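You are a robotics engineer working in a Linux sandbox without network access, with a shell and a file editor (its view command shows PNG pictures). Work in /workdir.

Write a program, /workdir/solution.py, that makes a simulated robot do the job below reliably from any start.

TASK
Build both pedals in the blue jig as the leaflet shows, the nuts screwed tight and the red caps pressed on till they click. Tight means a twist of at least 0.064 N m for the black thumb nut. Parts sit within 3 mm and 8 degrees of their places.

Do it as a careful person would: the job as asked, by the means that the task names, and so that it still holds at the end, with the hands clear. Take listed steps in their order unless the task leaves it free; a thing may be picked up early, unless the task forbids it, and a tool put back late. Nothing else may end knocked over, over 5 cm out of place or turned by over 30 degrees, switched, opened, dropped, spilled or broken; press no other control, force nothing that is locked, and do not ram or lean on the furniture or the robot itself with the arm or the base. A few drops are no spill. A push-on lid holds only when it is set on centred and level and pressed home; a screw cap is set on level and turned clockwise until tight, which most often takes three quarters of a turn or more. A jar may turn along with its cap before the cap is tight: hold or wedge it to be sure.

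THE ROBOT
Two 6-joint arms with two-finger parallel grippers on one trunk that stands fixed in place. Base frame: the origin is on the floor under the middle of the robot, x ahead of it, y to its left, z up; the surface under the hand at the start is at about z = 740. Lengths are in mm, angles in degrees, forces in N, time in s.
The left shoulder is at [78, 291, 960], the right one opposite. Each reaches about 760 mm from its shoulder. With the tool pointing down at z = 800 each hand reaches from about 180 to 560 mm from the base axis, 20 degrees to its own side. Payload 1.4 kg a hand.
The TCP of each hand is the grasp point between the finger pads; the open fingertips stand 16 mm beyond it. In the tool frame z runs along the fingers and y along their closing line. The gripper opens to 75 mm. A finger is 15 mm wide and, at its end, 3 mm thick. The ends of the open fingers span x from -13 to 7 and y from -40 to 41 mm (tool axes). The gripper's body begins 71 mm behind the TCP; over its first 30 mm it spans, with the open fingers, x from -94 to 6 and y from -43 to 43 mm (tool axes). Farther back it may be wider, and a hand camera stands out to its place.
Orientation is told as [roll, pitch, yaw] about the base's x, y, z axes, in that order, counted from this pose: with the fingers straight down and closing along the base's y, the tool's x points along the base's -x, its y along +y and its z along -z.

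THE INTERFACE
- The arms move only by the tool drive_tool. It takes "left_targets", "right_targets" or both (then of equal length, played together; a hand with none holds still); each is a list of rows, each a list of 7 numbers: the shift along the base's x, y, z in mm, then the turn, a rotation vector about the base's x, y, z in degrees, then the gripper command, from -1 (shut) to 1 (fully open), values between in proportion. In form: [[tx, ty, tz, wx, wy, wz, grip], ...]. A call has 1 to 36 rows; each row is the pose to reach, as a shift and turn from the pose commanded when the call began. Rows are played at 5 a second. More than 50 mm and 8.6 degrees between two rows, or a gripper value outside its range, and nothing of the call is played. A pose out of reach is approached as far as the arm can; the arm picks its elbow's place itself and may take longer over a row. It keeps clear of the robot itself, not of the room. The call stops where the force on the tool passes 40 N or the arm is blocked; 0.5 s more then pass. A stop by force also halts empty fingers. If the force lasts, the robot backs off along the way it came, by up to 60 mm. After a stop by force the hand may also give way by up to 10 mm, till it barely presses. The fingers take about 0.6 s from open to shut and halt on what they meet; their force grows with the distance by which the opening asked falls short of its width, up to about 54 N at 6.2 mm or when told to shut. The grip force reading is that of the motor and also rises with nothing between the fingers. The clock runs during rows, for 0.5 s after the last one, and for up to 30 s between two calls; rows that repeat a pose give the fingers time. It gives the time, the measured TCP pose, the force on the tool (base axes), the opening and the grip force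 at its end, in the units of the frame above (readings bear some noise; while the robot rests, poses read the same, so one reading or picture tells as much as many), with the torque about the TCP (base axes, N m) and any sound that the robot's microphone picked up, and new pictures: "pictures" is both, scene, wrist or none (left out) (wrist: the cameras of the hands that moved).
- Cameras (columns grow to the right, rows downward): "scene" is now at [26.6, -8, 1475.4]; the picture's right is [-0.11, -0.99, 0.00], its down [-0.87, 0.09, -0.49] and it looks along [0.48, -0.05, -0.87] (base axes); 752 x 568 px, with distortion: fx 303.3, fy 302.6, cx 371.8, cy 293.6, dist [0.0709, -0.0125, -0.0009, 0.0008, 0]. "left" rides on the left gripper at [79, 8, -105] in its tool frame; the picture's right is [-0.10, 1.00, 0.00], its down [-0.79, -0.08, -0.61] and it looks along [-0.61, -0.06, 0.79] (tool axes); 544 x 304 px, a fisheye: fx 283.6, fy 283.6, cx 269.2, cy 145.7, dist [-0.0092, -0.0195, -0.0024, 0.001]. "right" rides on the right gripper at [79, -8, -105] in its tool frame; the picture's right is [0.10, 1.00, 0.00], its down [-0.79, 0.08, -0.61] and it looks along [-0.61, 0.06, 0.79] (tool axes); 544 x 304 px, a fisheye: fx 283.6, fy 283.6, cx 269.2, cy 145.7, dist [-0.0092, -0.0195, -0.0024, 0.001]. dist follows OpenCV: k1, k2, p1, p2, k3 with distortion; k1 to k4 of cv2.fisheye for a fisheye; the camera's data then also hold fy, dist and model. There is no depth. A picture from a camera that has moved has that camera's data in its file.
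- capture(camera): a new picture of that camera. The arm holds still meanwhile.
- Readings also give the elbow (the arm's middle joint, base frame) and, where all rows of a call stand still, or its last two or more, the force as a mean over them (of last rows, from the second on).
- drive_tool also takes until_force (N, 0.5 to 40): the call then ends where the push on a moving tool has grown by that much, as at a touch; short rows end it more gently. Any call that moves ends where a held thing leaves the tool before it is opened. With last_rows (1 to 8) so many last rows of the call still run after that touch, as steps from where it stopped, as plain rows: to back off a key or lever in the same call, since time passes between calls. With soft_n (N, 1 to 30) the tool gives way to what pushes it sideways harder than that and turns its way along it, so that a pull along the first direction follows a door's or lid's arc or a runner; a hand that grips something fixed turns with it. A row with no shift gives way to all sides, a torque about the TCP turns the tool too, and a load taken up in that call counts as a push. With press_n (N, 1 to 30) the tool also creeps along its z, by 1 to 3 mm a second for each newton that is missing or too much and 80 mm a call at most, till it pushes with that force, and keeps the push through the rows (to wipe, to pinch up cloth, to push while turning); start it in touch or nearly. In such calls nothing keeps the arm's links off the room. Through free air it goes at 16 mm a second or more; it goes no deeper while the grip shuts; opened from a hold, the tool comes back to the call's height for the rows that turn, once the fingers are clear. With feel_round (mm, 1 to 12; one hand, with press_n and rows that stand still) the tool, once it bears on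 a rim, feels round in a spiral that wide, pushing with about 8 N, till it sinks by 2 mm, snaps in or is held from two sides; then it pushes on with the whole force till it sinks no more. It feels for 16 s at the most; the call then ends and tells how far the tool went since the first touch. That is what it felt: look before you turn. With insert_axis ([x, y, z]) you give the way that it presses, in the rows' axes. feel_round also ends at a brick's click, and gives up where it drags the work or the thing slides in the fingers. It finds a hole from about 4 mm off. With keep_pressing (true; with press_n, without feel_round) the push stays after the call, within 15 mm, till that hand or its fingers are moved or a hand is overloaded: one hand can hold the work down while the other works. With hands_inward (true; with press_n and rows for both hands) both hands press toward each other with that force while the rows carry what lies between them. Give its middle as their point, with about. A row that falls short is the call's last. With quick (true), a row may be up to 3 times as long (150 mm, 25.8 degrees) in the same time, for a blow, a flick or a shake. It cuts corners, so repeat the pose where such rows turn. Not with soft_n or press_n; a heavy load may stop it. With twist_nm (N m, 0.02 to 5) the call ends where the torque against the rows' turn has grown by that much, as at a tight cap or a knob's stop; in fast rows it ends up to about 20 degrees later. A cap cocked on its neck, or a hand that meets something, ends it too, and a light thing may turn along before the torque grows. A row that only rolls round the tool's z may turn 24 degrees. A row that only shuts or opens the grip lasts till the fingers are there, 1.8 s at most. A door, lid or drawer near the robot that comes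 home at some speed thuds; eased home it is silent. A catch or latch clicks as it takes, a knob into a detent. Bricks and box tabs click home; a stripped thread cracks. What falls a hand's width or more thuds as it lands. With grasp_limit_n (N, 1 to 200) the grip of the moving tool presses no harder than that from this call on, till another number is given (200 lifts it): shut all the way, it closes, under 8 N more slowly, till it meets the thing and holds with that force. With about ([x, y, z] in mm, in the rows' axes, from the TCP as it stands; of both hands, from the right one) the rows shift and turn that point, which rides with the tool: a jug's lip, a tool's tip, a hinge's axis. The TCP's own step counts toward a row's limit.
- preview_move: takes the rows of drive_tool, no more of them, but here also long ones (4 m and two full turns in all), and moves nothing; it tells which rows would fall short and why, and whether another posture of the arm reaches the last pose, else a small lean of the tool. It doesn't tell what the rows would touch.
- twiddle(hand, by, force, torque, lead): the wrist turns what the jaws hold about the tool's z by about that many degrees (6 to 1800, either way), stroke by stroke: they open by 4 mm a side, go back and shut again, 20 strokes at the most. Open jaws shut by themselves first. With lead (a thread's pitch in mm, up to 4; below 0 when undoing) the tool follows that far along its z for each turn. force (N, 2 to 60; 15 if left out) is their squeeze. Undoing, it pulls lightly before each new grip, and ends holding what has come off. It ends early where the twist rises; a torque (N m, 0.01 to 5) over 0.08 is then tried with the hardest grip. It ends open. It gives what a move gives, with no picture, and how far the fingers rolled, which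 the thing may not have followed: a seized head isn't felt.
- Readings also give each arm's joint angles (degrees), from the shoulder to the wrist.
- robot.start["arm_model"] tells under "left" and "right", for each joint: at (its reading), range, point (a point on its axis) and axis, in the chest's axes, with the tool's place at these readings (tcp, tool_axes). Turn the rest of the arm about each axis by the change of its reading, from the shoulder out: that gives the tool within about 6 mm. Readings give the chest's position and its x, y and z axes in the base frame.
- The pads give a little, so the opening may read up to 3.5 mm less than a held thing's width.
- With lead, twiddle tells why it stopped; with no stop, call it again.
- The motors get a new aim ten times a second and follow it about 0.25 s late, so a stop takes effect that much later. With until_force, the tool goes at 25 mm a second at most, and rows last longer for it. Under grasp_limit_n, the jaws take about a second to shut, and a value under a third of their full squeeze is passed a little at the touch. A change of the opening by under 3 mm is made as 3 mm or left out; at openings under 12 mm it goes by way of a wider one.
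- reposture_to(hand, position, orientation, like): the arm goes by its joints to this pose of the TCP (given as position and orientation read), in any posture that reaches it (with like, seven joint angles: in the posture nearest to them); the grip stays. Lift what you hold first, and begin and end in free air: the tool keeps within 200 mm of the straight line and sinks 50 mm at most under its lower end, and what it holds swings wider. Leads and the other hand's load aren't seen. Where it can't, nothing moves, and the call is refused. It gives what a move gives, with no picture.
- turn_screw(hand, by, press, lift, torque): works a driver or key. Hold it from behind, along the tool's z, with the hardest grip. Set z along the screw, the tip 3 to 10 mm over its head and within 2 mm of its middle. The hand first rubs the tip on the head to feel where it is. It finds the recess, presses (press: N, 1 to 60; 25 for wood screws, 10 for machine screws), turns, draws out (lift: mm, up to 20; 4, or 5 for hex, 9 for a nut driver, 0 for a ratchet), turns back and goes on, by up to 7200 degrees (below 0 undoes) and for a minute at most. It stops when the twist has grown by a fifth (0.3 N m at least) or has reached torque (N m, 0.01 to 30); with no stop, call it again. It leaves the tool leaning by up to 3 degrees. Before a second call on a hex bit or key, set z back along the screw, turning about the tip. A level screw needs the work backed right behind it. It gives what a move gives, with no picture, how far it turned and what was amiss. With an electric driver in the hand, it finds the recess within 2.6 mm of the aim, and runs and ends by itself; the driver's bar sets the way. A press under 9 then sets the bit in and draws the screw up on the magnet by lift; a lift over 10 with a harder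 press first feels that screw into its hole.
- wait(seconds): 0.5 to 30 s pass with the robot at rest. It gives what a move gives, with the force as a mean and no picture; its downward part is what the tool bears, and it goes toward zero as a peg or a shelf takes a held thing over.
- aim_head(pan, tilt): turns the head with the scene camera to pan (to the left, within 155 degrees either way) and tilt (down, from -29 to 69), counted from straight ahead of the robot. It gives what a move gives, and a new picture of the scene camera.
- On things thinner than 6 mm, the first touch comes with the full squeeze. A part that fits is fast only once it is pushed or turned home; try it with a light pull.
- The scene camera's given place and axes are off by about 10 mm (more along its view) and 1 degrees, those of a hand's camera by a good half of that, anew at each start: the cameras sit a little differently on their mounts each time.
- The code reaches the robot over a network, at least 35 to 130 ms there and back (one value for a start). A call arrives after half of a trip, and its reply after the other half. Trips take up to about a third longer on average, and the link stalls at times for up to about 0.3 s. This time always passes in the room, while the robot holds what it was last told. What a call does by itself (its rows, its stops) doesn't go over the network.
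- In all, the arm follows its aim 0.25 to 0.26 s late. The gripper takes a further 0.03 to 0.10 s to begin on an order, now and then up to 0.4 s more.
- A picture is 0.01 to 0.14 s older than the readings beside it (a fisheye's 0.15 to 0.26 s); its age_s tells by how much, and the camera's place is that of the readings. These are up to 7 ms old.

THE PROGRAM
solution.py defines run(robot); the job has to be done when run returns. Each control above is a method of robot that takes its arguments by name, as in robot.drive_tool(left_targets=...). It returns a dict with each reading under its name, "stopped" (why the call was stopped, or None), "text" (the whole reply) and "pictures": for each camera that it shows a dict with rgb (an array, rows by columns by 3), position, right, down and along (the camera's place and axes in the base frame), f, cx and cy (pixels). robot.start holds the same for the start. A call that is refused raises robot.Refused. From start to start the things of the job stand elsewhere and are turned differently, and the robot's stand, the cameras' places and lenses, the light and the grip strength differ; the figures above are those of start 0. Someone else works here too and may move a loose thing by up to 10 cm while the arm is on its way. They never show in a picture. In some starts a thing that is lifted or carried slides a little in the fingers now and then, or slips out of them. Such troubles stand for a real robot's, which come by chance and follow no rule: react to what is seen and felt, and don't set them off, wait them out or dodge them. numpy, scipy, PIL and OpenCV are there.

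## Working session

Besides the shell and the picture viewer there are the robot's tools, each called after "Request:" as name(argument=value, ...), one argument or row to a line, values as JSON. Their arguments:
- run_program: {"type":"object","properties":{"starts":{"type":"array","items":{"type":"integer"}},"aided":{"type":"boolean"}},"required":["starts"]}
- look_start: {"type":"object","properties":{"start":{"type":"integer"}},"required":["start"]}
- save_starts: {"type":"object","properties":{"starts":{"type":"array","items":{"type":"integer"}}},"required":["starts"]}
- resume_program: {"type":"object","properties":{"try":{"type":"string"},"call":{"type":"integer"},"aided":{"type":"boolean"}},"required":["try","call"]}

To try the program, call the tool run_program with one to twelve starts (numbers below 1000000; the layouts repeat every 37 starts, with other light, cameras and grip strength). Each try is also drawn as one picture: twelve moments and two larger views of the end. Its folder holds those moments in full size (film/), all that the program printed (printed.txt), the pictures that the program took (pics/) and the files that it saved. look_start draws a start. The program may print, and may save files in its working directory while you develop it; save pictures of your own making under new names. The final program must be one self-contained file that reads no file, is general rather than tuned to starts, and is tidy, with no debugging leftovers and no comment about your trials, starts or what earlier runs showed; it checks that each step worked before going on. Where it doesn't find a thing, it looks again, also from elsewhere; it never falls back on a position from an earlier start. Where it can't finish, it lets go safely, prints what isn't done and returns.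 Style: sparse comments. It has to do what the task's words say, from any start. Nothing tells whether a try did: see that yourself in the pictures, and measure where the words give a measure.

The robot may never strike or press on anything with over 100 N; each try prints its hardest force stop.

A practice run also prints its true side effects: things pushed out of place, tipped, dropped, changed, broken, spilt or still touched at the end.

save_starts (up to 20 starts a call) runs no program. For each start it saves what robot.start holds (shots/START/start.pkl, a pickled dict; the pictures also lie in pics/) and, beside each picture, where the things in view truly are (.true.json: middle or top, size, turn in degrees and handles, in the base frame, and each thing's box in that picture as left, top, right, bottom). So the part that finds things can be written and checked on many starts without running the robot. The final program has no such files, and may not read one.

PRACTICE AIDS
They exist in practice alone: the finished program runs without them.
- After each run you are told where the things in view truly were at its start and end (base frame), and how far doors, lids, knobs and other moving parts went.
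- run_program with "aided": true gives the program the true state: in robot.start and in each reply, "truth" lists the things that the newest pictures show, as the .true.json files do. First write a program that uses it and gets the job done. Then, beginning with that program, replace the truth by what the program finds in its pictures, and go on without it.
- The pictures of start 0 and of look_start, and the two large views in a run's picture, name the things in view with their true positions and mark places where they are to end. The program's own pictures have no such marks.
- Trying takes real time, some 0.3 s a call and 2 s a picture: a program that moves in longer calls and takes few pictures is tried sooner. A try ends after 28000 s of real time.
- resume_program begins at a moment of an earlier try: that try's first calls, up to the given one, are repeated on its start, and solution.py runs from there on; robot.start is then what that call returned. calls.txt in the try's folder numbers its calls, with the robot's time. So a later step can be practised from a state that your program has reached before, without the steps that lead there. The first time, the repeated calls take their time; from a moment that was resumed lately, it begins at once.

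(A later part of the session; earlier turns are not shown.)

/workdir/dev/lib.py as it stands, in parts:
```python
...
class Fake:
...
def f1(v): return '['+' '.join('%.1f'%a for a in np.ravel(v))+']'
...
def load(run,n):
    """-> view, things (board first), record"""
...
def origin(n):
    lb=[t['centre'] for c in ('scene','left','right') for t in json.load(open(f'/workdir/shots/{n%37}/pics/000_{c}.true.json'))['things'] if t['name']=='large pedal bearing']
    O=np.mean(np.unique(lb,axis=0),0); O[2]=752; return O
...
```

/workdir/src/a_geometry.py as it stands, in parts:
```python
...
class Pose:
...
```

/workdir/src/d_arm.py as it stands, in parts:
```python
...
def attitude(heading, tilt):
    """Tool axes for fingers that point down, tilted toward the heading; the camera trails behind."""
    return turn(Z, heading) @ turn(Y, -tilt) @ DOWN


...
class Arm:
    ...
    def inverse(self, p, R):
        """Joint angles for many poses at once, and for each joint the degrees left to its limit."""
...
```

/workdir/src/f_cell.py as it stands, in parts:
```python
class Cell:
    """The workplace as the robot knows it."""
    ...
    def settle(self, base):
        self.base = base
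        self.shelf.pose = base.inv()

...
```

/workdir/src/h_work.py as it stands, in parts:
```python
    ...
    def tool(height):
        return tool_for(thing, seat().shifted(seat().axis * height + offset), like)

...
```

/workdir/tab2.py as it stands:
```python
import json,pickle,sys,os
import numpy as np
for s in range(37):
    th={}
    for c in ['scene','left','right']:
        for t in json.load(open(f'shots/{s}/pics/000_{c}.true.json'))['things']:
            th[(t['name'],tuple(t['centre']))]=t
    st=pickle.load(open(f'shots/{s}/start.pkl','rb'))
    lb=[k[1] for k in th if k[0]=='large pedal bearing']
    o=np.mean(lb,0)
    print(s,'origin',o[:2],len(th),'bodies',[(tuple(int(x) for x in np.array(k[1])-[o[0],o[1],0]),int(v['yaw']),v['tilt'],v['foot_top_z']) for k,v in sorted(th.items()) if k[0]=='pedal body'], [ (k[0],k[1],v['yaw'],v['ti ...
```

```bash
cd /workdir; cat dev/x2.py; echo ------; cat dev/x3b.py; echo ------; cat dev/lib.py; echo -----; cat t2.py; echo ----; python3 tab2.py
```

```text
def fetch(c,kind,s,z,rise,drops,y=0):
    th=max([p for p in c.parts if p.kind==kind and not getattr(p,'done',0)],key=lambda p:p.pose.p[1]*s)
    leg,=Router(c,th,c.obstacles(th),Stop(th.pose,15),[Stop(Pose((JIG_X,s*64+y,z)),rise,drops)]).legs()
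    say(kind,s,leg.hand.side,hd((leg.source@leg.grip.pose).R),hd((leg.target@leg.grip.pose).R),leg.drop,f1(leg.grip.point),f1(leg.grip.pose.local(leg.grip.point)))
    for o in c.hands:
        if o is not leg.hand: c.park(o)
    pick(c,th,leg); th.done=1
    return th,leg
def fitted(c,kind,s): return [p for p in c.parts if p.kind==kind and getattr(p,'done',0) and p.hand is None and p.pose.p[1]*s>0][0]
def seat_of(c,s,leg):
    b=fitted(c,'body',s)
    return lambda:Pose(b.pose@(0,(leg.target.p[1]-64*s),leg.target.p[2]-28),swing(Z,b.pose.axis)@leg.target.R)
def patch(c):
    L,R=c.hands
    for p in c.parts:
        p.rest=p.pose
        if getattr(p,'done',0):
            z={'body':28,'spindle':4,'seal':24,'large bearing':28,'small bearing':102}[p.kind]
            p.put(Pose((JIG_X,64*np.sign(p.pose.p[1]),z),turn(Z,60*round(p.pose.yaw/60)*(p.kind=='spindle'))),hinged(Z*(10-z),(.25,.25,.1),(.35,.35,1)))
    L.x[19:22]=R.x[19:22]*0; L.P+=np.diag(L.SPREADS**2)*.1
    sb=fitted(c,'small bearing',1); sb.put(Pose((JIG_X,64,122)),spread((1,1,5),5)); sb.trusted=False
def mom(h,r): return 'M[%.2f %.2f %.2f] gf %.1f'%(*r[h.side+'_moment'],r[h.side+'_grip_force'])
------
def run(robot):
    c,(th,leg)=restore(robot); L,R=c.hands
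    body=fitted(c,'body',-1)
    c.park(R)
    cap=Thing('cap',SHAPES['cap'],Pose((165,300,0)),spread((2,2,.3),1)); c.parts.append(cap)
    for hd_,t,z in((0,10,45),(-50,35,25),(50,35,25)):
        c.travel(L,Pose((165,300,28+z),attitude(hd_,t)),60); c.look(L,cap); say('cap',f1(cap.pose.p),cap.found)
    th,leg=fetch(c,'cap',-1,104,28,(0,))
    h=leg.hand
    seat=seat_of(c,-1,leg); lower(c,th,leg,seat,[(28,.8),(9,.5),(5,0)],[body])
    checkpoint(c,(th,leg))
    for z in (3,1):
        r=h.drive([tool_for(th,seat().shifted(Z*z),h.pose)],pace=1,dwell=2,loose=True); v=c.look(h,th,learn=False); say(z,f1((v.pose@th.pose).p),st(h,r))
    at=tool_for(th,seat(),h.pose)
    for F in (4,8,12,16,20,25,30):
        r=h.drive([h.pressing(at,F)],pace=1.5,dwell=2,loose=True); v=c.look(h,th,learn=False); say('F',F,f1((v.pose@th.pose).p),f6(v.pose.minus(at)),st(h,r),mom(h,r))
        if 'click' in r['text']: break
    h.drive([at],pace=4)
    let_go(c,th,leg,seat(),spread((.3,.3,2),1),35); c.look(h,th); say('lies',f1(th.pose.p),th.found)
    checkpoint(c)
    for y in (36.9,-36.9):
        th,leg=fetch(c,'reflector',-1,34,62,np.arange(0,20,2.),y); h=leg.hand
        seat=seat_of(c,-1,leg)
        try: lower(c,th,leg,seat,[(65,.3),(55,0),(30,0),(max(leg.drop,8),0)],[body])
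        except Trouble as e: say(e); return
        let_go(c,th,leg,seat(),spread((.3,.3,5),1),35); c.look(h,th); say('lies',f1(th.pose.p),th.found)
        checkpoint(c)
------
import sys,pickle,glob,json,os,time
for _f in sorted(glob.glob('/workdir/src/[a-y]_*.py')): exec(compile(open(_f).read(),_f,'exec'))
from PIL import Image
np.set_printoptions(precision=2,suppress=True,linewidth=200)
class Fake:
    def __init__(s,n): s.start=pickle.load(open(f'/workdir/shots/{n}/start.pkl','rb'))
def draw(v,sc=2,crop=None,dots=True):
    im=cv2.resize(v.rgb,None,fx=sc,fy=sc,interpolation=cv2.INTER_CUBIC)
    if dots:
      for u,n,m,w in zip(v.edges.uv,v.edges.normal,v.miss,v.weight):
        c=(0,255,0) if w>.3 and abs(m)<1 else (255,0,255) if w>.3 else (255,0,0)
        cv2.circle(im,tuple(np.round(((u+.5)*sc-.5)*8).astype(int)),9,c,-1,cv2.LINE_AA,3)
    if v.fisheye: im=im[::-1,::-1]
    if crop: im=im[int(crop[1]*sc):int(crop[3]*sc),int(crop[0]*sc):int(crop[2]*sc)]
    return np.ascontiguousarray(im)
def sheet(ims,cols,f='/workdir/pics/a.png'):
    w=max(i.shape[1] for i in ims);h=max(i.shape[0] for i in ims)
    M=Image.new('RGB',(w*min(cols,len(ims)),h*((len(ims)+cols-1)//cols)))
    for k,i in enumerate(ims): M.paste(Image.fromarray(np.ascontiguousarray(i)),(k%cols*w,k//cols*h))
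    M.save(f)
def hd(R): return round(np.degrees(np.arctan2(-R[0,1],R[1,1]))),round(np.degrees(np.arctan2(-R[2,0],-R[2,2])))
def f1(v): return '['+' '.join('%.1f'%a for a in np.ravel(v))+']'
def f6(e): return f1(e[:3])+f1(np.degrees(e[3:]))
class FH:
    pass
def rundir(n): return sorted(glob.glob('/workdir/runs/%03d_*'%n))[0] if isinstance(n,int) else '/workdir/runs/'+n
def load(run,n):
    """-> view, things (board first), record"""
    r=pickle.load(open(rundir(run)+'/look_%03d.pkl'%n,'rb'))
    f,c,d,fe=r['lens']; h=FH(); h.pose=Pose(*r['pose'])
    rgb=r['rgb'] if 'rgb' in r else cv2.imdecode(r['png'],1)
    v=View(dict(rgb=rgb,f=f[0],fy=f[1],cx=c[0],cy=c[1],dist=d,model='fisheye' if fe else ''),h.pose,Pose(*r['mount']),r['cov'],h)
    fg=Thing('fingers',finger_solids(r['gap'])); fg.hand=h; fg.trusted=False; v.riders=[fg]
    T=[Thing('board',board_solids())]
    for k,p,R,inh,tr,free,cov,p0,R0 in r['parts']:
        t=Thing(k,SHAPES[k],Pose(p,R),cov); t.hand=h if inh else None; t.trusted=tr; t.free=free; t.before=Pose(p0,R0) if free else None; T.append(t)
    T[0].free=False
    return v,T,r
def zoom(v,pt,half=45,sc=5,dots=True):
    u=v.project(pt); x,y=(v.size-1-u) if v.fisheye else u
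    x=np.clip(x,half,v.size[0]-half); y=np.clip(y,half,v.size[1]-half)
    return draw(v,sc,(int(x-half),int(y-half),int(x+half),int(y+half)),dots)
def replies(run):
    out=[]
    with open(rundir(run)+'/replies.pkl','rb') as f:
        while 1:
            try: out.append(pickle.load(f))
            except EOFError: return out
def origin(n):
    lb=[t['centre'] for c in ('scene','left','right') for t in json.load(open(f'/workdir/shots/{n%37}/pics/000_{c}.true.json'))['things'] if t['name']=='large pedal bearing']
    O=np.mean(np.unique(lb,axis=0),0); O[2]=752; return O
def true_bodies(n):
    th={tuple(t['centre']):t for c in ('scene','left','right') for t in json.load(open(f'/workdir/shots/{n%37}/pics/000_{c}.true.json'))['things'] if t['name']=='pedal body'}
    return [(np.array(k)-origin(n),t['yaw'],t['tilt']) for k,t in th.items()]
-----
exec(open('dev/lib.py').read())
SPOTS=[(x,s*y) for x,y in ((50,0),(55,70),(55,125),(45,190),(45,250),(150,165),(175,265)) for s in (1,-1) if y or s>0]
def spots(c,th,room):
    sh=Silhouette(th.kind,[],[]); out=[]
    for place in SPOTS:
        for rest,yaws,cost in ((ON_END,range(0,SYMMETRY.get(th.kind,1),30),0),(ON_BACK,range(0,360,30),1)):
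            for yaw in yaws:
                pose=sh.resting(np.array(place),turn(Z,yaw)@rest,0)
                local=pose.local(room.points[room.points[:,2]>1])
                local=local[np.linalg.norm(local-sh.middle,axis=1)<sh.radius+12]
                if not len(local) or min(s.distance(local).min() for s in th.solids)>10: out.append(Stop(pose,10,(0,),cost))
    return out
def show(legs): return ' > '.join('%s %s%s g%s%s'%(l.hand.side[0],hd((l.source@l.grip.pose).R),hd((l.target@l.grip.pose).R),f1(l.grip.point[1:]),f1(l.target.p[:2]) if l is not legs[-1] else '') for l in legs)+(' cost %.1f'%legs[0].cost if legs else 'NONE')
for n in map(int,sys.argv[1:]):
    c=Cell(Fake(n)); c.settle(Pose(origin(n)))
    for p in c.parts:
        if p.kind=='spindle': p.pose=Pose((JIG_X,64*np.sign(p.pose.p[1]),4))
    for (p,yaw,tilt) in true_bodies(n):
        if tilt<20 and p[0]<200: continue
        for flip in ((0,180) if tilt>20 else (0,)):
            R=turn(Z,yaw+90+flip)@turn(Y,tilt if tilt>20 else 0)
            if n==15 and p[1]>0: R=turn(Z,yaw+flip+90)@turn(X,90); p=np.array((216,143,31.))
            th=Thing('body',SHAPES['body'],Pose(p-R@(0,0,40),R))
            t0=time.time(); room=Room(c.obstacles())
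            goal=[Stop(Pose((JIG_X,64*s,28)),100) for s in (1,-1)]
            legs=Router(c,th,c.obstacles(),Stop(th.pose,15),goal,spots(c,th,room)).legs(3)
            print(n,f1(p),tilt,'axis',f1(R[:2,2]),show(legs),'%.0fs'%(time.time()-t0),flush=True)
----
0 origin [332. -25.] 16 bodies [((48, -182, 792), -99, 0, [752.0, 832.0]), ((180, 215, 796), -90, 0, [756.0, 836.0])] []
1 origin [332. -75.] 16 bodies [((-11, -313, 792), -11, 0, [752.0, 832.0]), ((204, 282, 792), 7, 0, [752.0, 832.0])] []
2 origin [432.  75.] 16 bodies [((-72, -249, 780), 70, 0, [740.0, 820.0]), ((279, 295, 754), -90, 89, [739.0, 768.0])] []
3 origin [382. -25.] 16 bodies [((-68, -42, 780), -106, 0, [740.0, 820.0]), ((264, 35, 753), -92, 90, [740.0, 766.0])] []
4 origin [332.  25.] 16 bodies [((155, -181, 793), 140, 7, [748.0, 838.0]), ((180, 215, 796), -90, 0, [756.0, 836.0])] []
5 origin [282. -75.] 16 bodies [((162, 274, 792), -126, 0, [752.0, 832.0]), ((240, -30, 780), -85, 0, [740.0, 820.0])] []
6 origin [282. -25.] 16 bodies [((58, -289, 792), 104, 0, [752.0, 832.0]), ((260, 322, 753), 123, 90, [740.0, 766.0])] []
7 origin [232. -75.] 16 bodies [((-9, -375, 764), 179, 74, [740.0, 788.0]), ((58, 310, 792), -99, 0, [752.0, 832.0])] []
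8 origin [382. -75.] 16 bodies [((116, -340, 780), -17, 0, [740.0, 820.0]), ((264, 228, 756), 122, 95, [736.0, 776.0])] []
9 origin [382.  25.] 16 bodies [((174, -252, 792), 14, 0, [752.0, 832.0]), ((265, 190, 756), -128, 95, [736.0, 776.0])] []
10 origin [282. -25.] 16 bodies [((30, -348, 780), -176, 0, [740.0, 820.0]), ((142, 249, 772), 51, 81, [749.0, 796.0])] [('pedal spindle', (383.0, 258.0, 814.0), -89.0, 3)]
11 origin [382.  25.] 16 bodies [((20, -331, 780), 180, 0, [740.0, 820.0]), ((281, 20, 753), 86, 90, [740.0, 766.0])] []
12 origin [332.  25.] 16 bodies [((130, 193, 792), 99, 0, [752.0, 832.0]), ((243, -161, 780), -104, 0, [740.0, 820.0])] []
13 origin [282.  25.] 16 bodies [((46, 147, 792), 92, 0, [752.0, 832.0]), ((150, -301, 792), 75, 0, [752.0, 832.0])] []
14 origin [332. -25.] 16 bodies [((243, -206, 783), 39, 9, [736.0, 829.0]), ((266, 273, 757), 121, 96, [737.0, 776.0])] []
15 origin [432. -25.] 16 bodies [((146, -359, 756), -27, 95, [736.0, 776.0]), ((216, 143, 766), -162, 90, [737.0, 795.0])] []
16 origin [382. -25.] 16 bodies [((34, -373, 764), 168, 74, [738.0, 789.0]), ((216, 274, 792), 36, 0, [752.0, 832.0])] []
17 origin [282. -75.] 16 bodies [((175, 265, 792), 41, 0, [752.0, 832.0]), ((270, -172, 756), 125, 94, [736.0, 775.0])] []
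18 origin [332. -75.] 16 bodies [((189, 250, 792), 111, 0, [752.0, 832.0]), ((191, -181, 792), -29, 0, [752.0, 832.0])] []
19 origin [382.  25.] 16 bodies [((55, -39, 792), -109, 0, [752.0, 832.0]), ((215, 150, 792), 90, 0, [752.0, 832.0])] []
20 origin [332. -25.] 16 bodies [((46, -40, 792), 98, 0, [752.0, 832.0]), ((160, 231, 792), -178, 0, [752.0, 832.0])] []
21 origin [332. -25.] 16 bodies [((50, -307, 792), 69, 0, [752.0, 832.0]), ((151, 203, 793), 177, 7, [748.0, 838.0])] []
22 origin [432. -25.] 16 bodies [((180, -215, 796), -90, 0, [756.0, 836.0]), ((206, 274, 792), 32, 0, [752.0, 832.0])] []
23 origin [ 282. -125.] 16 bodies [((181, -290, 792), -156, 0, [752.0, 832.0]), ((270, 89, 753), 70, 90, [740.0, 766.0])] []
24 origin [382.  25.] 16 bodies [((187, -257, 793), 120, 7, [748.0, 838.0]), ((241, 227, 783), -170, 9, [736.0, 829.0])] []
25 origin [432.  25.] 16 bodies [((238, 183, 783), 151, 9, [736.0, 830.0]), ((270, -167, 753), -85, 90, [737.0, 769.0])] []
26 origin [432. -25.] 16 bodies [((-74, -228, 780), 104, 0, [740.0, 820.0]), ((186, 269, 792), -120, 0, [752.0, 832.0])] []
27 origin [332. -75.] 16 bodies [((30, -346, 780), 176, 0, [740.0, 820.0]), ((242, 212, 780), 103, 0, [740.0, 820.0])] []
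28 origin [332. -25.] 16 bodies [((159, -186, 793), -54, 7, [748.0, 838.0]), ((204, 260, 792), 11, 0, [752.0, 832.0])] []
29 origin [382.  25.] 16 bodies [((124, -334, 780), 5, 0, [740.0, 820.0]), ((217, 250, 792), 136, 0, [752.0, 832.0])] []
30 origin [432. -75.] 16 bodies [((150, 214, 793), -143, 4, [750.0, 836.0]), ((195, -170, 792), -177, 0, [752.0, 832.0])] []
31 origin [432. -75.] 16 bodies [((183, -287, 792), -58, 0, [752.0, 832.0]), ((188, 310, 792), 115, 0, [752.0, 832.0])] []
32 origin [ 432. -125.] 16 bodies [((167, -254, 792), 1, 0, [752.0, 832.0]), ((216, 273, 792), 59, 0, [752.0, 832.0])] []
33 origin [432. -25.] 16 bodies [((183, 262, 792), 113, 0, [752.0, 832.0]), ((263, -164, 756), -46, 95, [736.0, 777.0])] []
34 origin [382.  25.] 16 bodies [((153, 286, 792), 103, 0, [752.0, 832.0]), ((182, -265, 793), 72, 6, [749.0, 837.0])] []
35 origin [382.  75.] 16 bodies [((147, -204, 792), 47, 0, [752.0, 832.0]), ((211, 224, 792), -101, 0, [752.0, 832.0])] []
36 origin [ 382. -125.] 16 bodies [((57, 90, 792), -102, 0, [752.0, 832.0]), ((76, -45, 792), 83, 0, [752.0, 832.0])] []
```

```bash
cd /workdir; ls runs; ls shots | head -50
```

```text
002_start1
004_start0
005_start10
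005_start15
005_start16
005_start2
005_start26
005_start3
005_start7
005_start8
006_start0
006_start4
007_start0
008_start0
009_start0
010_start0
011_start0
012_start0
012_start32
013_start0
014_start0
015_start0
016_start0
0
1
10
11
12
13
14
15
16
17
18
19
2
20
21
22
23
24
25
26
27
28
29
3
30
31
32
33
34
35
36
4
5
6
7
8
9
```

View /workdir/start0/pics/000_scene.png

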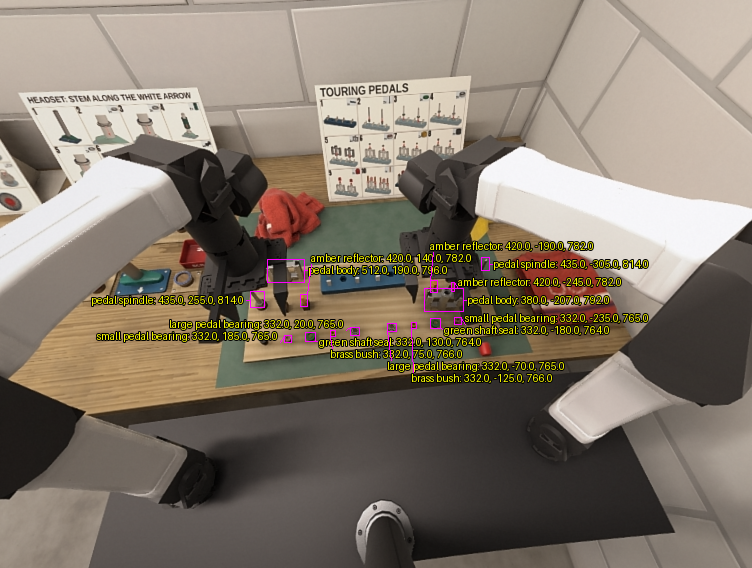

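```bash
cd /workdir; export OMP_NUM_THREADS=1; cat > t6.py <<'E'
exec(open('dev/lib.py').read())
c=Cell(Fake(2)); c.settle(Pose(origin(2))); h=c.hands[0]; a=h.arm
print('pts',a.points,'range',np.degrees(a.range).T,'wrist',a.wrist,'tool',a.tool.p)
print('lens',h.lens.p,h.lens.R)
for z in (750,760,790):
  for t in (30,35,40,45,50,55,60):
    r=np.arange(400,800,2.); p=np.c_[a.points[0,0]+r,0*r+a.points[0,1],0*r+z]; R=np.tile(attitude(0,t),(len(r),1,1))
    q,room=a.inverse(p,R); bend=room[:,2]+18
    out=[r[bend>b].max() for b in (24,14,8,2)]
    k=np.flatnonzero(bend>8).max()
    print(z,t,out,f1(np.degrees(q[k])),f1(room[k]),'cam dz %.0f'%(attitude(0,t)@h.lens.p)[2])
print(pickle.load(open('dev/caps.pkl','rb')))
E
python3 t6.py 2>&1 | cut -c1-3000
```

```text
pts [[  59.68  299.92  919.  ]
 [  79.18  295.73  959.9 ]
 [ 114.08  288.25 1221.5 ]
 [ 360.61  235.44 1213.9 ]
 [ 399.31  227.16 1139.9 ]
 [ 360.61  235.24 1104.6 ]] range [[-148.  -88.    2.  -88.    2. -118.]
 [ 173.  118.  175.   88.  178.  118.]] wrist [ 360.63  235.48 1139.87] tool [316.51 234.43 973.6 ]
lens [  79.31    7.73 -104.96] [[-0.1  -0.79 -0.61]
 [ 1.   -0.08 -0.06]
 [ 0.   -0.61  0.79]]
750 30 [np.float64(606.0), np.float64(612.0), np.float64(616.0), np.float64(616.0)] [0.0 83.0 23.4 43.6 90.0 0.0] [148.0 35.0 -8.4 44.4 88.0 118.0] cam dz 51
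750 35 [np.float64(626.0), np.float64(632.0), np.float64(636.0), np.float64(636.0)] [0.0 83.9 23.4 37.7 90.0 0.0] [148.0 34.1 -8.4 50.3 88.0 118.0] cam dz 40
750 40 [np.float64(644.0), np.float64(652.0), np.float64(654.0), np.float64(656.0)] [0.0 83.7 26.0 30.3 90.0 0.0] [148.0 34.3 -5.8 57.7 88.0 118.0] cam dz 29
750 45 [np.float64(662.0), np.float64(670.0), np.float64(672.0), np.float64(674.0)] [0.0 85.0 26.0 24.0 90.0 0.0] [148.0 33.0 -5.8 64.0 88.0 118.0] cam dz 18
750 50 [np.float64(680.0), np.float64(686.0), np.float64(690.0), np.float64(690.0)] [0.0 88.1 22.6 19.3 90.0 0.0] [148.0 29.9 -9.2 68.7 88.0 118.0] cam dz 7
750 55 [np.float64(694.0), np.float64(702.0), np.float64(704.0), np.float64(706.0)] [0.0 88.4 25.2 11.4 90.0 0.0] [148.0 29.6 -6.6 76.6 88.0 118.0] cam dz -5
750 60 [np.float64(708.0), np.float64(714.0), np.float64(718.0), np.float64(718.0)] [0.0 91.2 23.1 5.7 90.0 0.0] [148.0 26.8 -8.6 82.3 88.0 118.0] cam dz -16
760 30 [np.float64(606.0), np.float64(612.0), np.float64(616.0), np.float64(616.0)] [0.0 82.6 22.0 45.4 90.0 0.0] [148.0 35.4 -9.8 42.6 88.0 118.0] cam dz 51
760 35 [np.float64(626.0), np.float64(632.0), np.float64(636.0), np.float64(636.0)] [0.0 83.3 22.5 39.3 90.0 0.0] [148.0 34.7 -9.3 48.7 88.0 118.0] cam dz 40
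760 40 [np.float64(644.0), np.float64(652.0), np.float64(654.0), np.float64(656.0)] [0.0 82.8 25.7 31.5 90.0 0.0] [148.0 35.2 -6.1 56.5 88.0 118.0] cam dz 29
760 45 [np.float64(662.0), np.float64(670.0), np.float64(672.0), np.float64(674.0)] [0.0 83.8 26.1 25.1 90.0 0.0] [148.0 34.2 -5.6 62.9 88.0 118.0] cam dz 18
760 50 [np.float64(680.0), np.float64(688.0), np.float64(690.0), np.float64(690.0)] [0.0 86.5 23.5 20.0 90.0 0.0] [148.0 31.5 -8.3 68.0 88.0 118.0] cam dz 7
760 55 [np.float64(694.0), np.float64(702.0), np.float64(704.0), np.float64(706.0)] [0.0 86.7 26.4 11.9 90.0 0.0] [148.0 31.3 -5.3 76.1 88.0 118.0] cam dz -5
760 60 [np.float64(708.0), np.float64(716.0), np.float64(718.0), np.float64(720.0)] [0.0 89.0 25.3 5.7 90.0 0.0] [148.0 29.0 -6.4 82.3 88.0 118.0] cam dz -16
790 30 [np.float64(602.0), np.float64(610.0), np.float64(612.0), np.float64(614.0)] [0.0 77.5 25.4 47.0 90.0 0.0] [148.0 40.5 -6.3 41.0 88.0 118.0] cam dz 51
790 35 [np.float64(622.0), np.float64(630.0), np.float64(634.0), np.float64(634.0)] [0.0 80.2 22.0 42.9 90.0 0.0] [148.0 37.8 -9.8 45.1 88.0 118.0] cam dz 40
790 40 [np.float64(642.0), np.float64(650.0), np.float64(652.0), np.float64(654.0)] [0.0 79.0 26.5 34.5 90.0 0.0] [148.0 39.0 -5.3 53.5 88.0 118.0] cam dz 29
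790 45 [np.float64(662.0), np.float64(670.0), np.float64(672.0), np.float64(672.0)] [0.0 81.5 24.0 29.5 90.0 0.0] [148.0 36.5 -7.8 58.5 88.0 118.0] cam dz 18
790 50 [np.float64(680.0), np.float64(686.0), np.float64(690.0), np.float64(690.0)] [0.0 83.4 23.0 23.6 90.0 0.0] [148.0 34.6 -8.8 64.4 88.0 118.0] cam dz 7
790 55 [np.float64(696.0), np.float64(702.0), np.float64(706.0), np.float64(706.0)] [0.0 84.9 23.3 16.8 90.0 0.0] [148.0 33.1 -8.5 71.2 88.0 118.0] cam dz -5
790 60 [np.float64(710.0), np.float64(718.0), np.float64(720.0), np.float64(722.0)] [0.0 86.1 24.3 9.6 90.0 0.0] [148.0 31.9 -7.5 78.4 88.0 118.0] cam dz -16
{0: [(array([ -77. , -260.4,    1. ]), array([-1.,  0.,  0.]))], 2: [(array([203. , 192.8,   1. ]), array([-0.98, -0.21,  0.  ])), (array([249. , -33.2,   1. ]), array([-0.1 ,  0.99,  0.  ]))], 3: [(array([ 193. , -310. ,    1.5]), array([0., 0., 1.])), (array([ 83.8, 126. ,  13.5]), array([0., 0., 1.]))], 5: [(array([309. , 275.6,   1. ]), array([-0.67, -0.74,  0.  ])), (array([ -61. , -276.4,    1.5]), array([ 0., -0., -1.]))], 7: [(array([ 135.4, -348. ,    1. ]), array([ 0.1 , -0.99,  0.  ])), (array([ 81.4, 108. ,  13.5]), array([0., 0., 1.]))], 8: [(array([152.6, 287.2,  13.5]), array([ 0., -0., -1.])), (array([235.4, -28.4,   1. ]), array([-0.1 , -0.99,  0.  ]))], 9: [(array([127. , 194.8,  13. ]), array([0.81, 0.59, 0.  ])), (array([  90.2, -356.4,    1.5]), array([0., 0., 1.]))], 10: [(array([245.8,  99.2,   1.5]), array([0., 0., 1.])), (array([  38.6, -263.2,   13.5]), array([0., 0., 1.]))], 11: [(array([237., 230.,   1.]), array([-0.31,  0.95,  0.  ])), (array([ -87. , -134. ,    1.5]), array([ 0., -0., -1.]))], 13: [(array([141. , 293.2,  13. ]), array([ 0.67, -0.74,  0.  ])), (array([ 61. , -66. ,  13.5]), array([0., 0., 1.]))], 14: [(array([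  15.4, -339.2,    1. ]), array([-0.31, -0.95,  0.  ])), (array([ 65.4, 302.4,   1.5]), array([0., 0., 1.]))], 15: [(array([239.,  40.,   1.]), array([-0.98,  0.21,  0.  ])), (array([ 140.6, -185.2,   13.5]), array([0., 0., 1.]))], 16: [(array([ 159. , -172.8,   13.5]), array([ 0., -0., -1.])), (array([119.8, 219.2,  13.5]), array([ 0., -0., -1.]))], 17: [(array([ -73. , -310. ,    1.5]), array([ 0., -0., -1.])), (array([189.8, 173.6,  13.5]), array([0., 0., 1.]))], 18: [(array([  73.8, -330. ,    1.5]), array([0., 0., 1.]))], 19: [(array([ -55.8, -331.2,    1.5]), array([0., 0., 1.])), (array([50.6, 52. , 13.5]), array([0., 0., 1.]))], 22: [(array([  33.8, -338. ,    1. ]), array([-0.31, -0.95,  0.  ])), (array([32.6, 84. , 13.5]), array([0., 0., 1.]))], 23: [(array([ -48.6, -338. ,    1.5]), array([0., 0., 1.])), (array([369. , 145.6,   1. ]), array([-0.81,  0.59,  0.  ])), (array([331.4, 206.8,   1. ]), array([0.5 , 0.87, 0.  ]))], 24: [(array([ -78.6, -268.8,    1.5]), array([0., 0., 1.])), (array([ 40.6, 314.8,   1.5]), array([0., 0., 1.]))], 25: [(array([243., -44.,   1.]), array([ 0.98, -0.21,  0.  ])), (array([239. ,  77.6,   1. ]), array([ 0.1 , -0.99,  0.  ]))], 26: [(array([38.6, 34. , 13.5]), array([ 0., -0., -1.]))], 29: [(array([ -67. , -224.4,    1.5]), array([0., 0., 1.]))], 30: [(array([ 129.8, -218.4,   13. ]), array([1., 0., 0.])), (array([ 39. , 132.4,  13.5]), array([ 0., -0., -1.]))], 31: [(array([  -1.8, -335.6,    1. ]), array([-0.31,  0.95,  0.  ])), (array([ 43. , 144. ,  13.5]), array([0., 0., 1.]))], 32: [(array([ -58.6, -175.2,    1. ]), array([-1.,  0.,  0.])), (array([235.8, 130.4,   1. ]), array([-0.1 ,  0.99,  0.  ])), (array([312.2, 220. ,   1. ]), array([-0.91,  0.41,  0.  ]))], 34: [(array([ -72.6, -108.4,    1.5]), array([0., 0., 1.]))],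 35: [(array([231. ,  9
```

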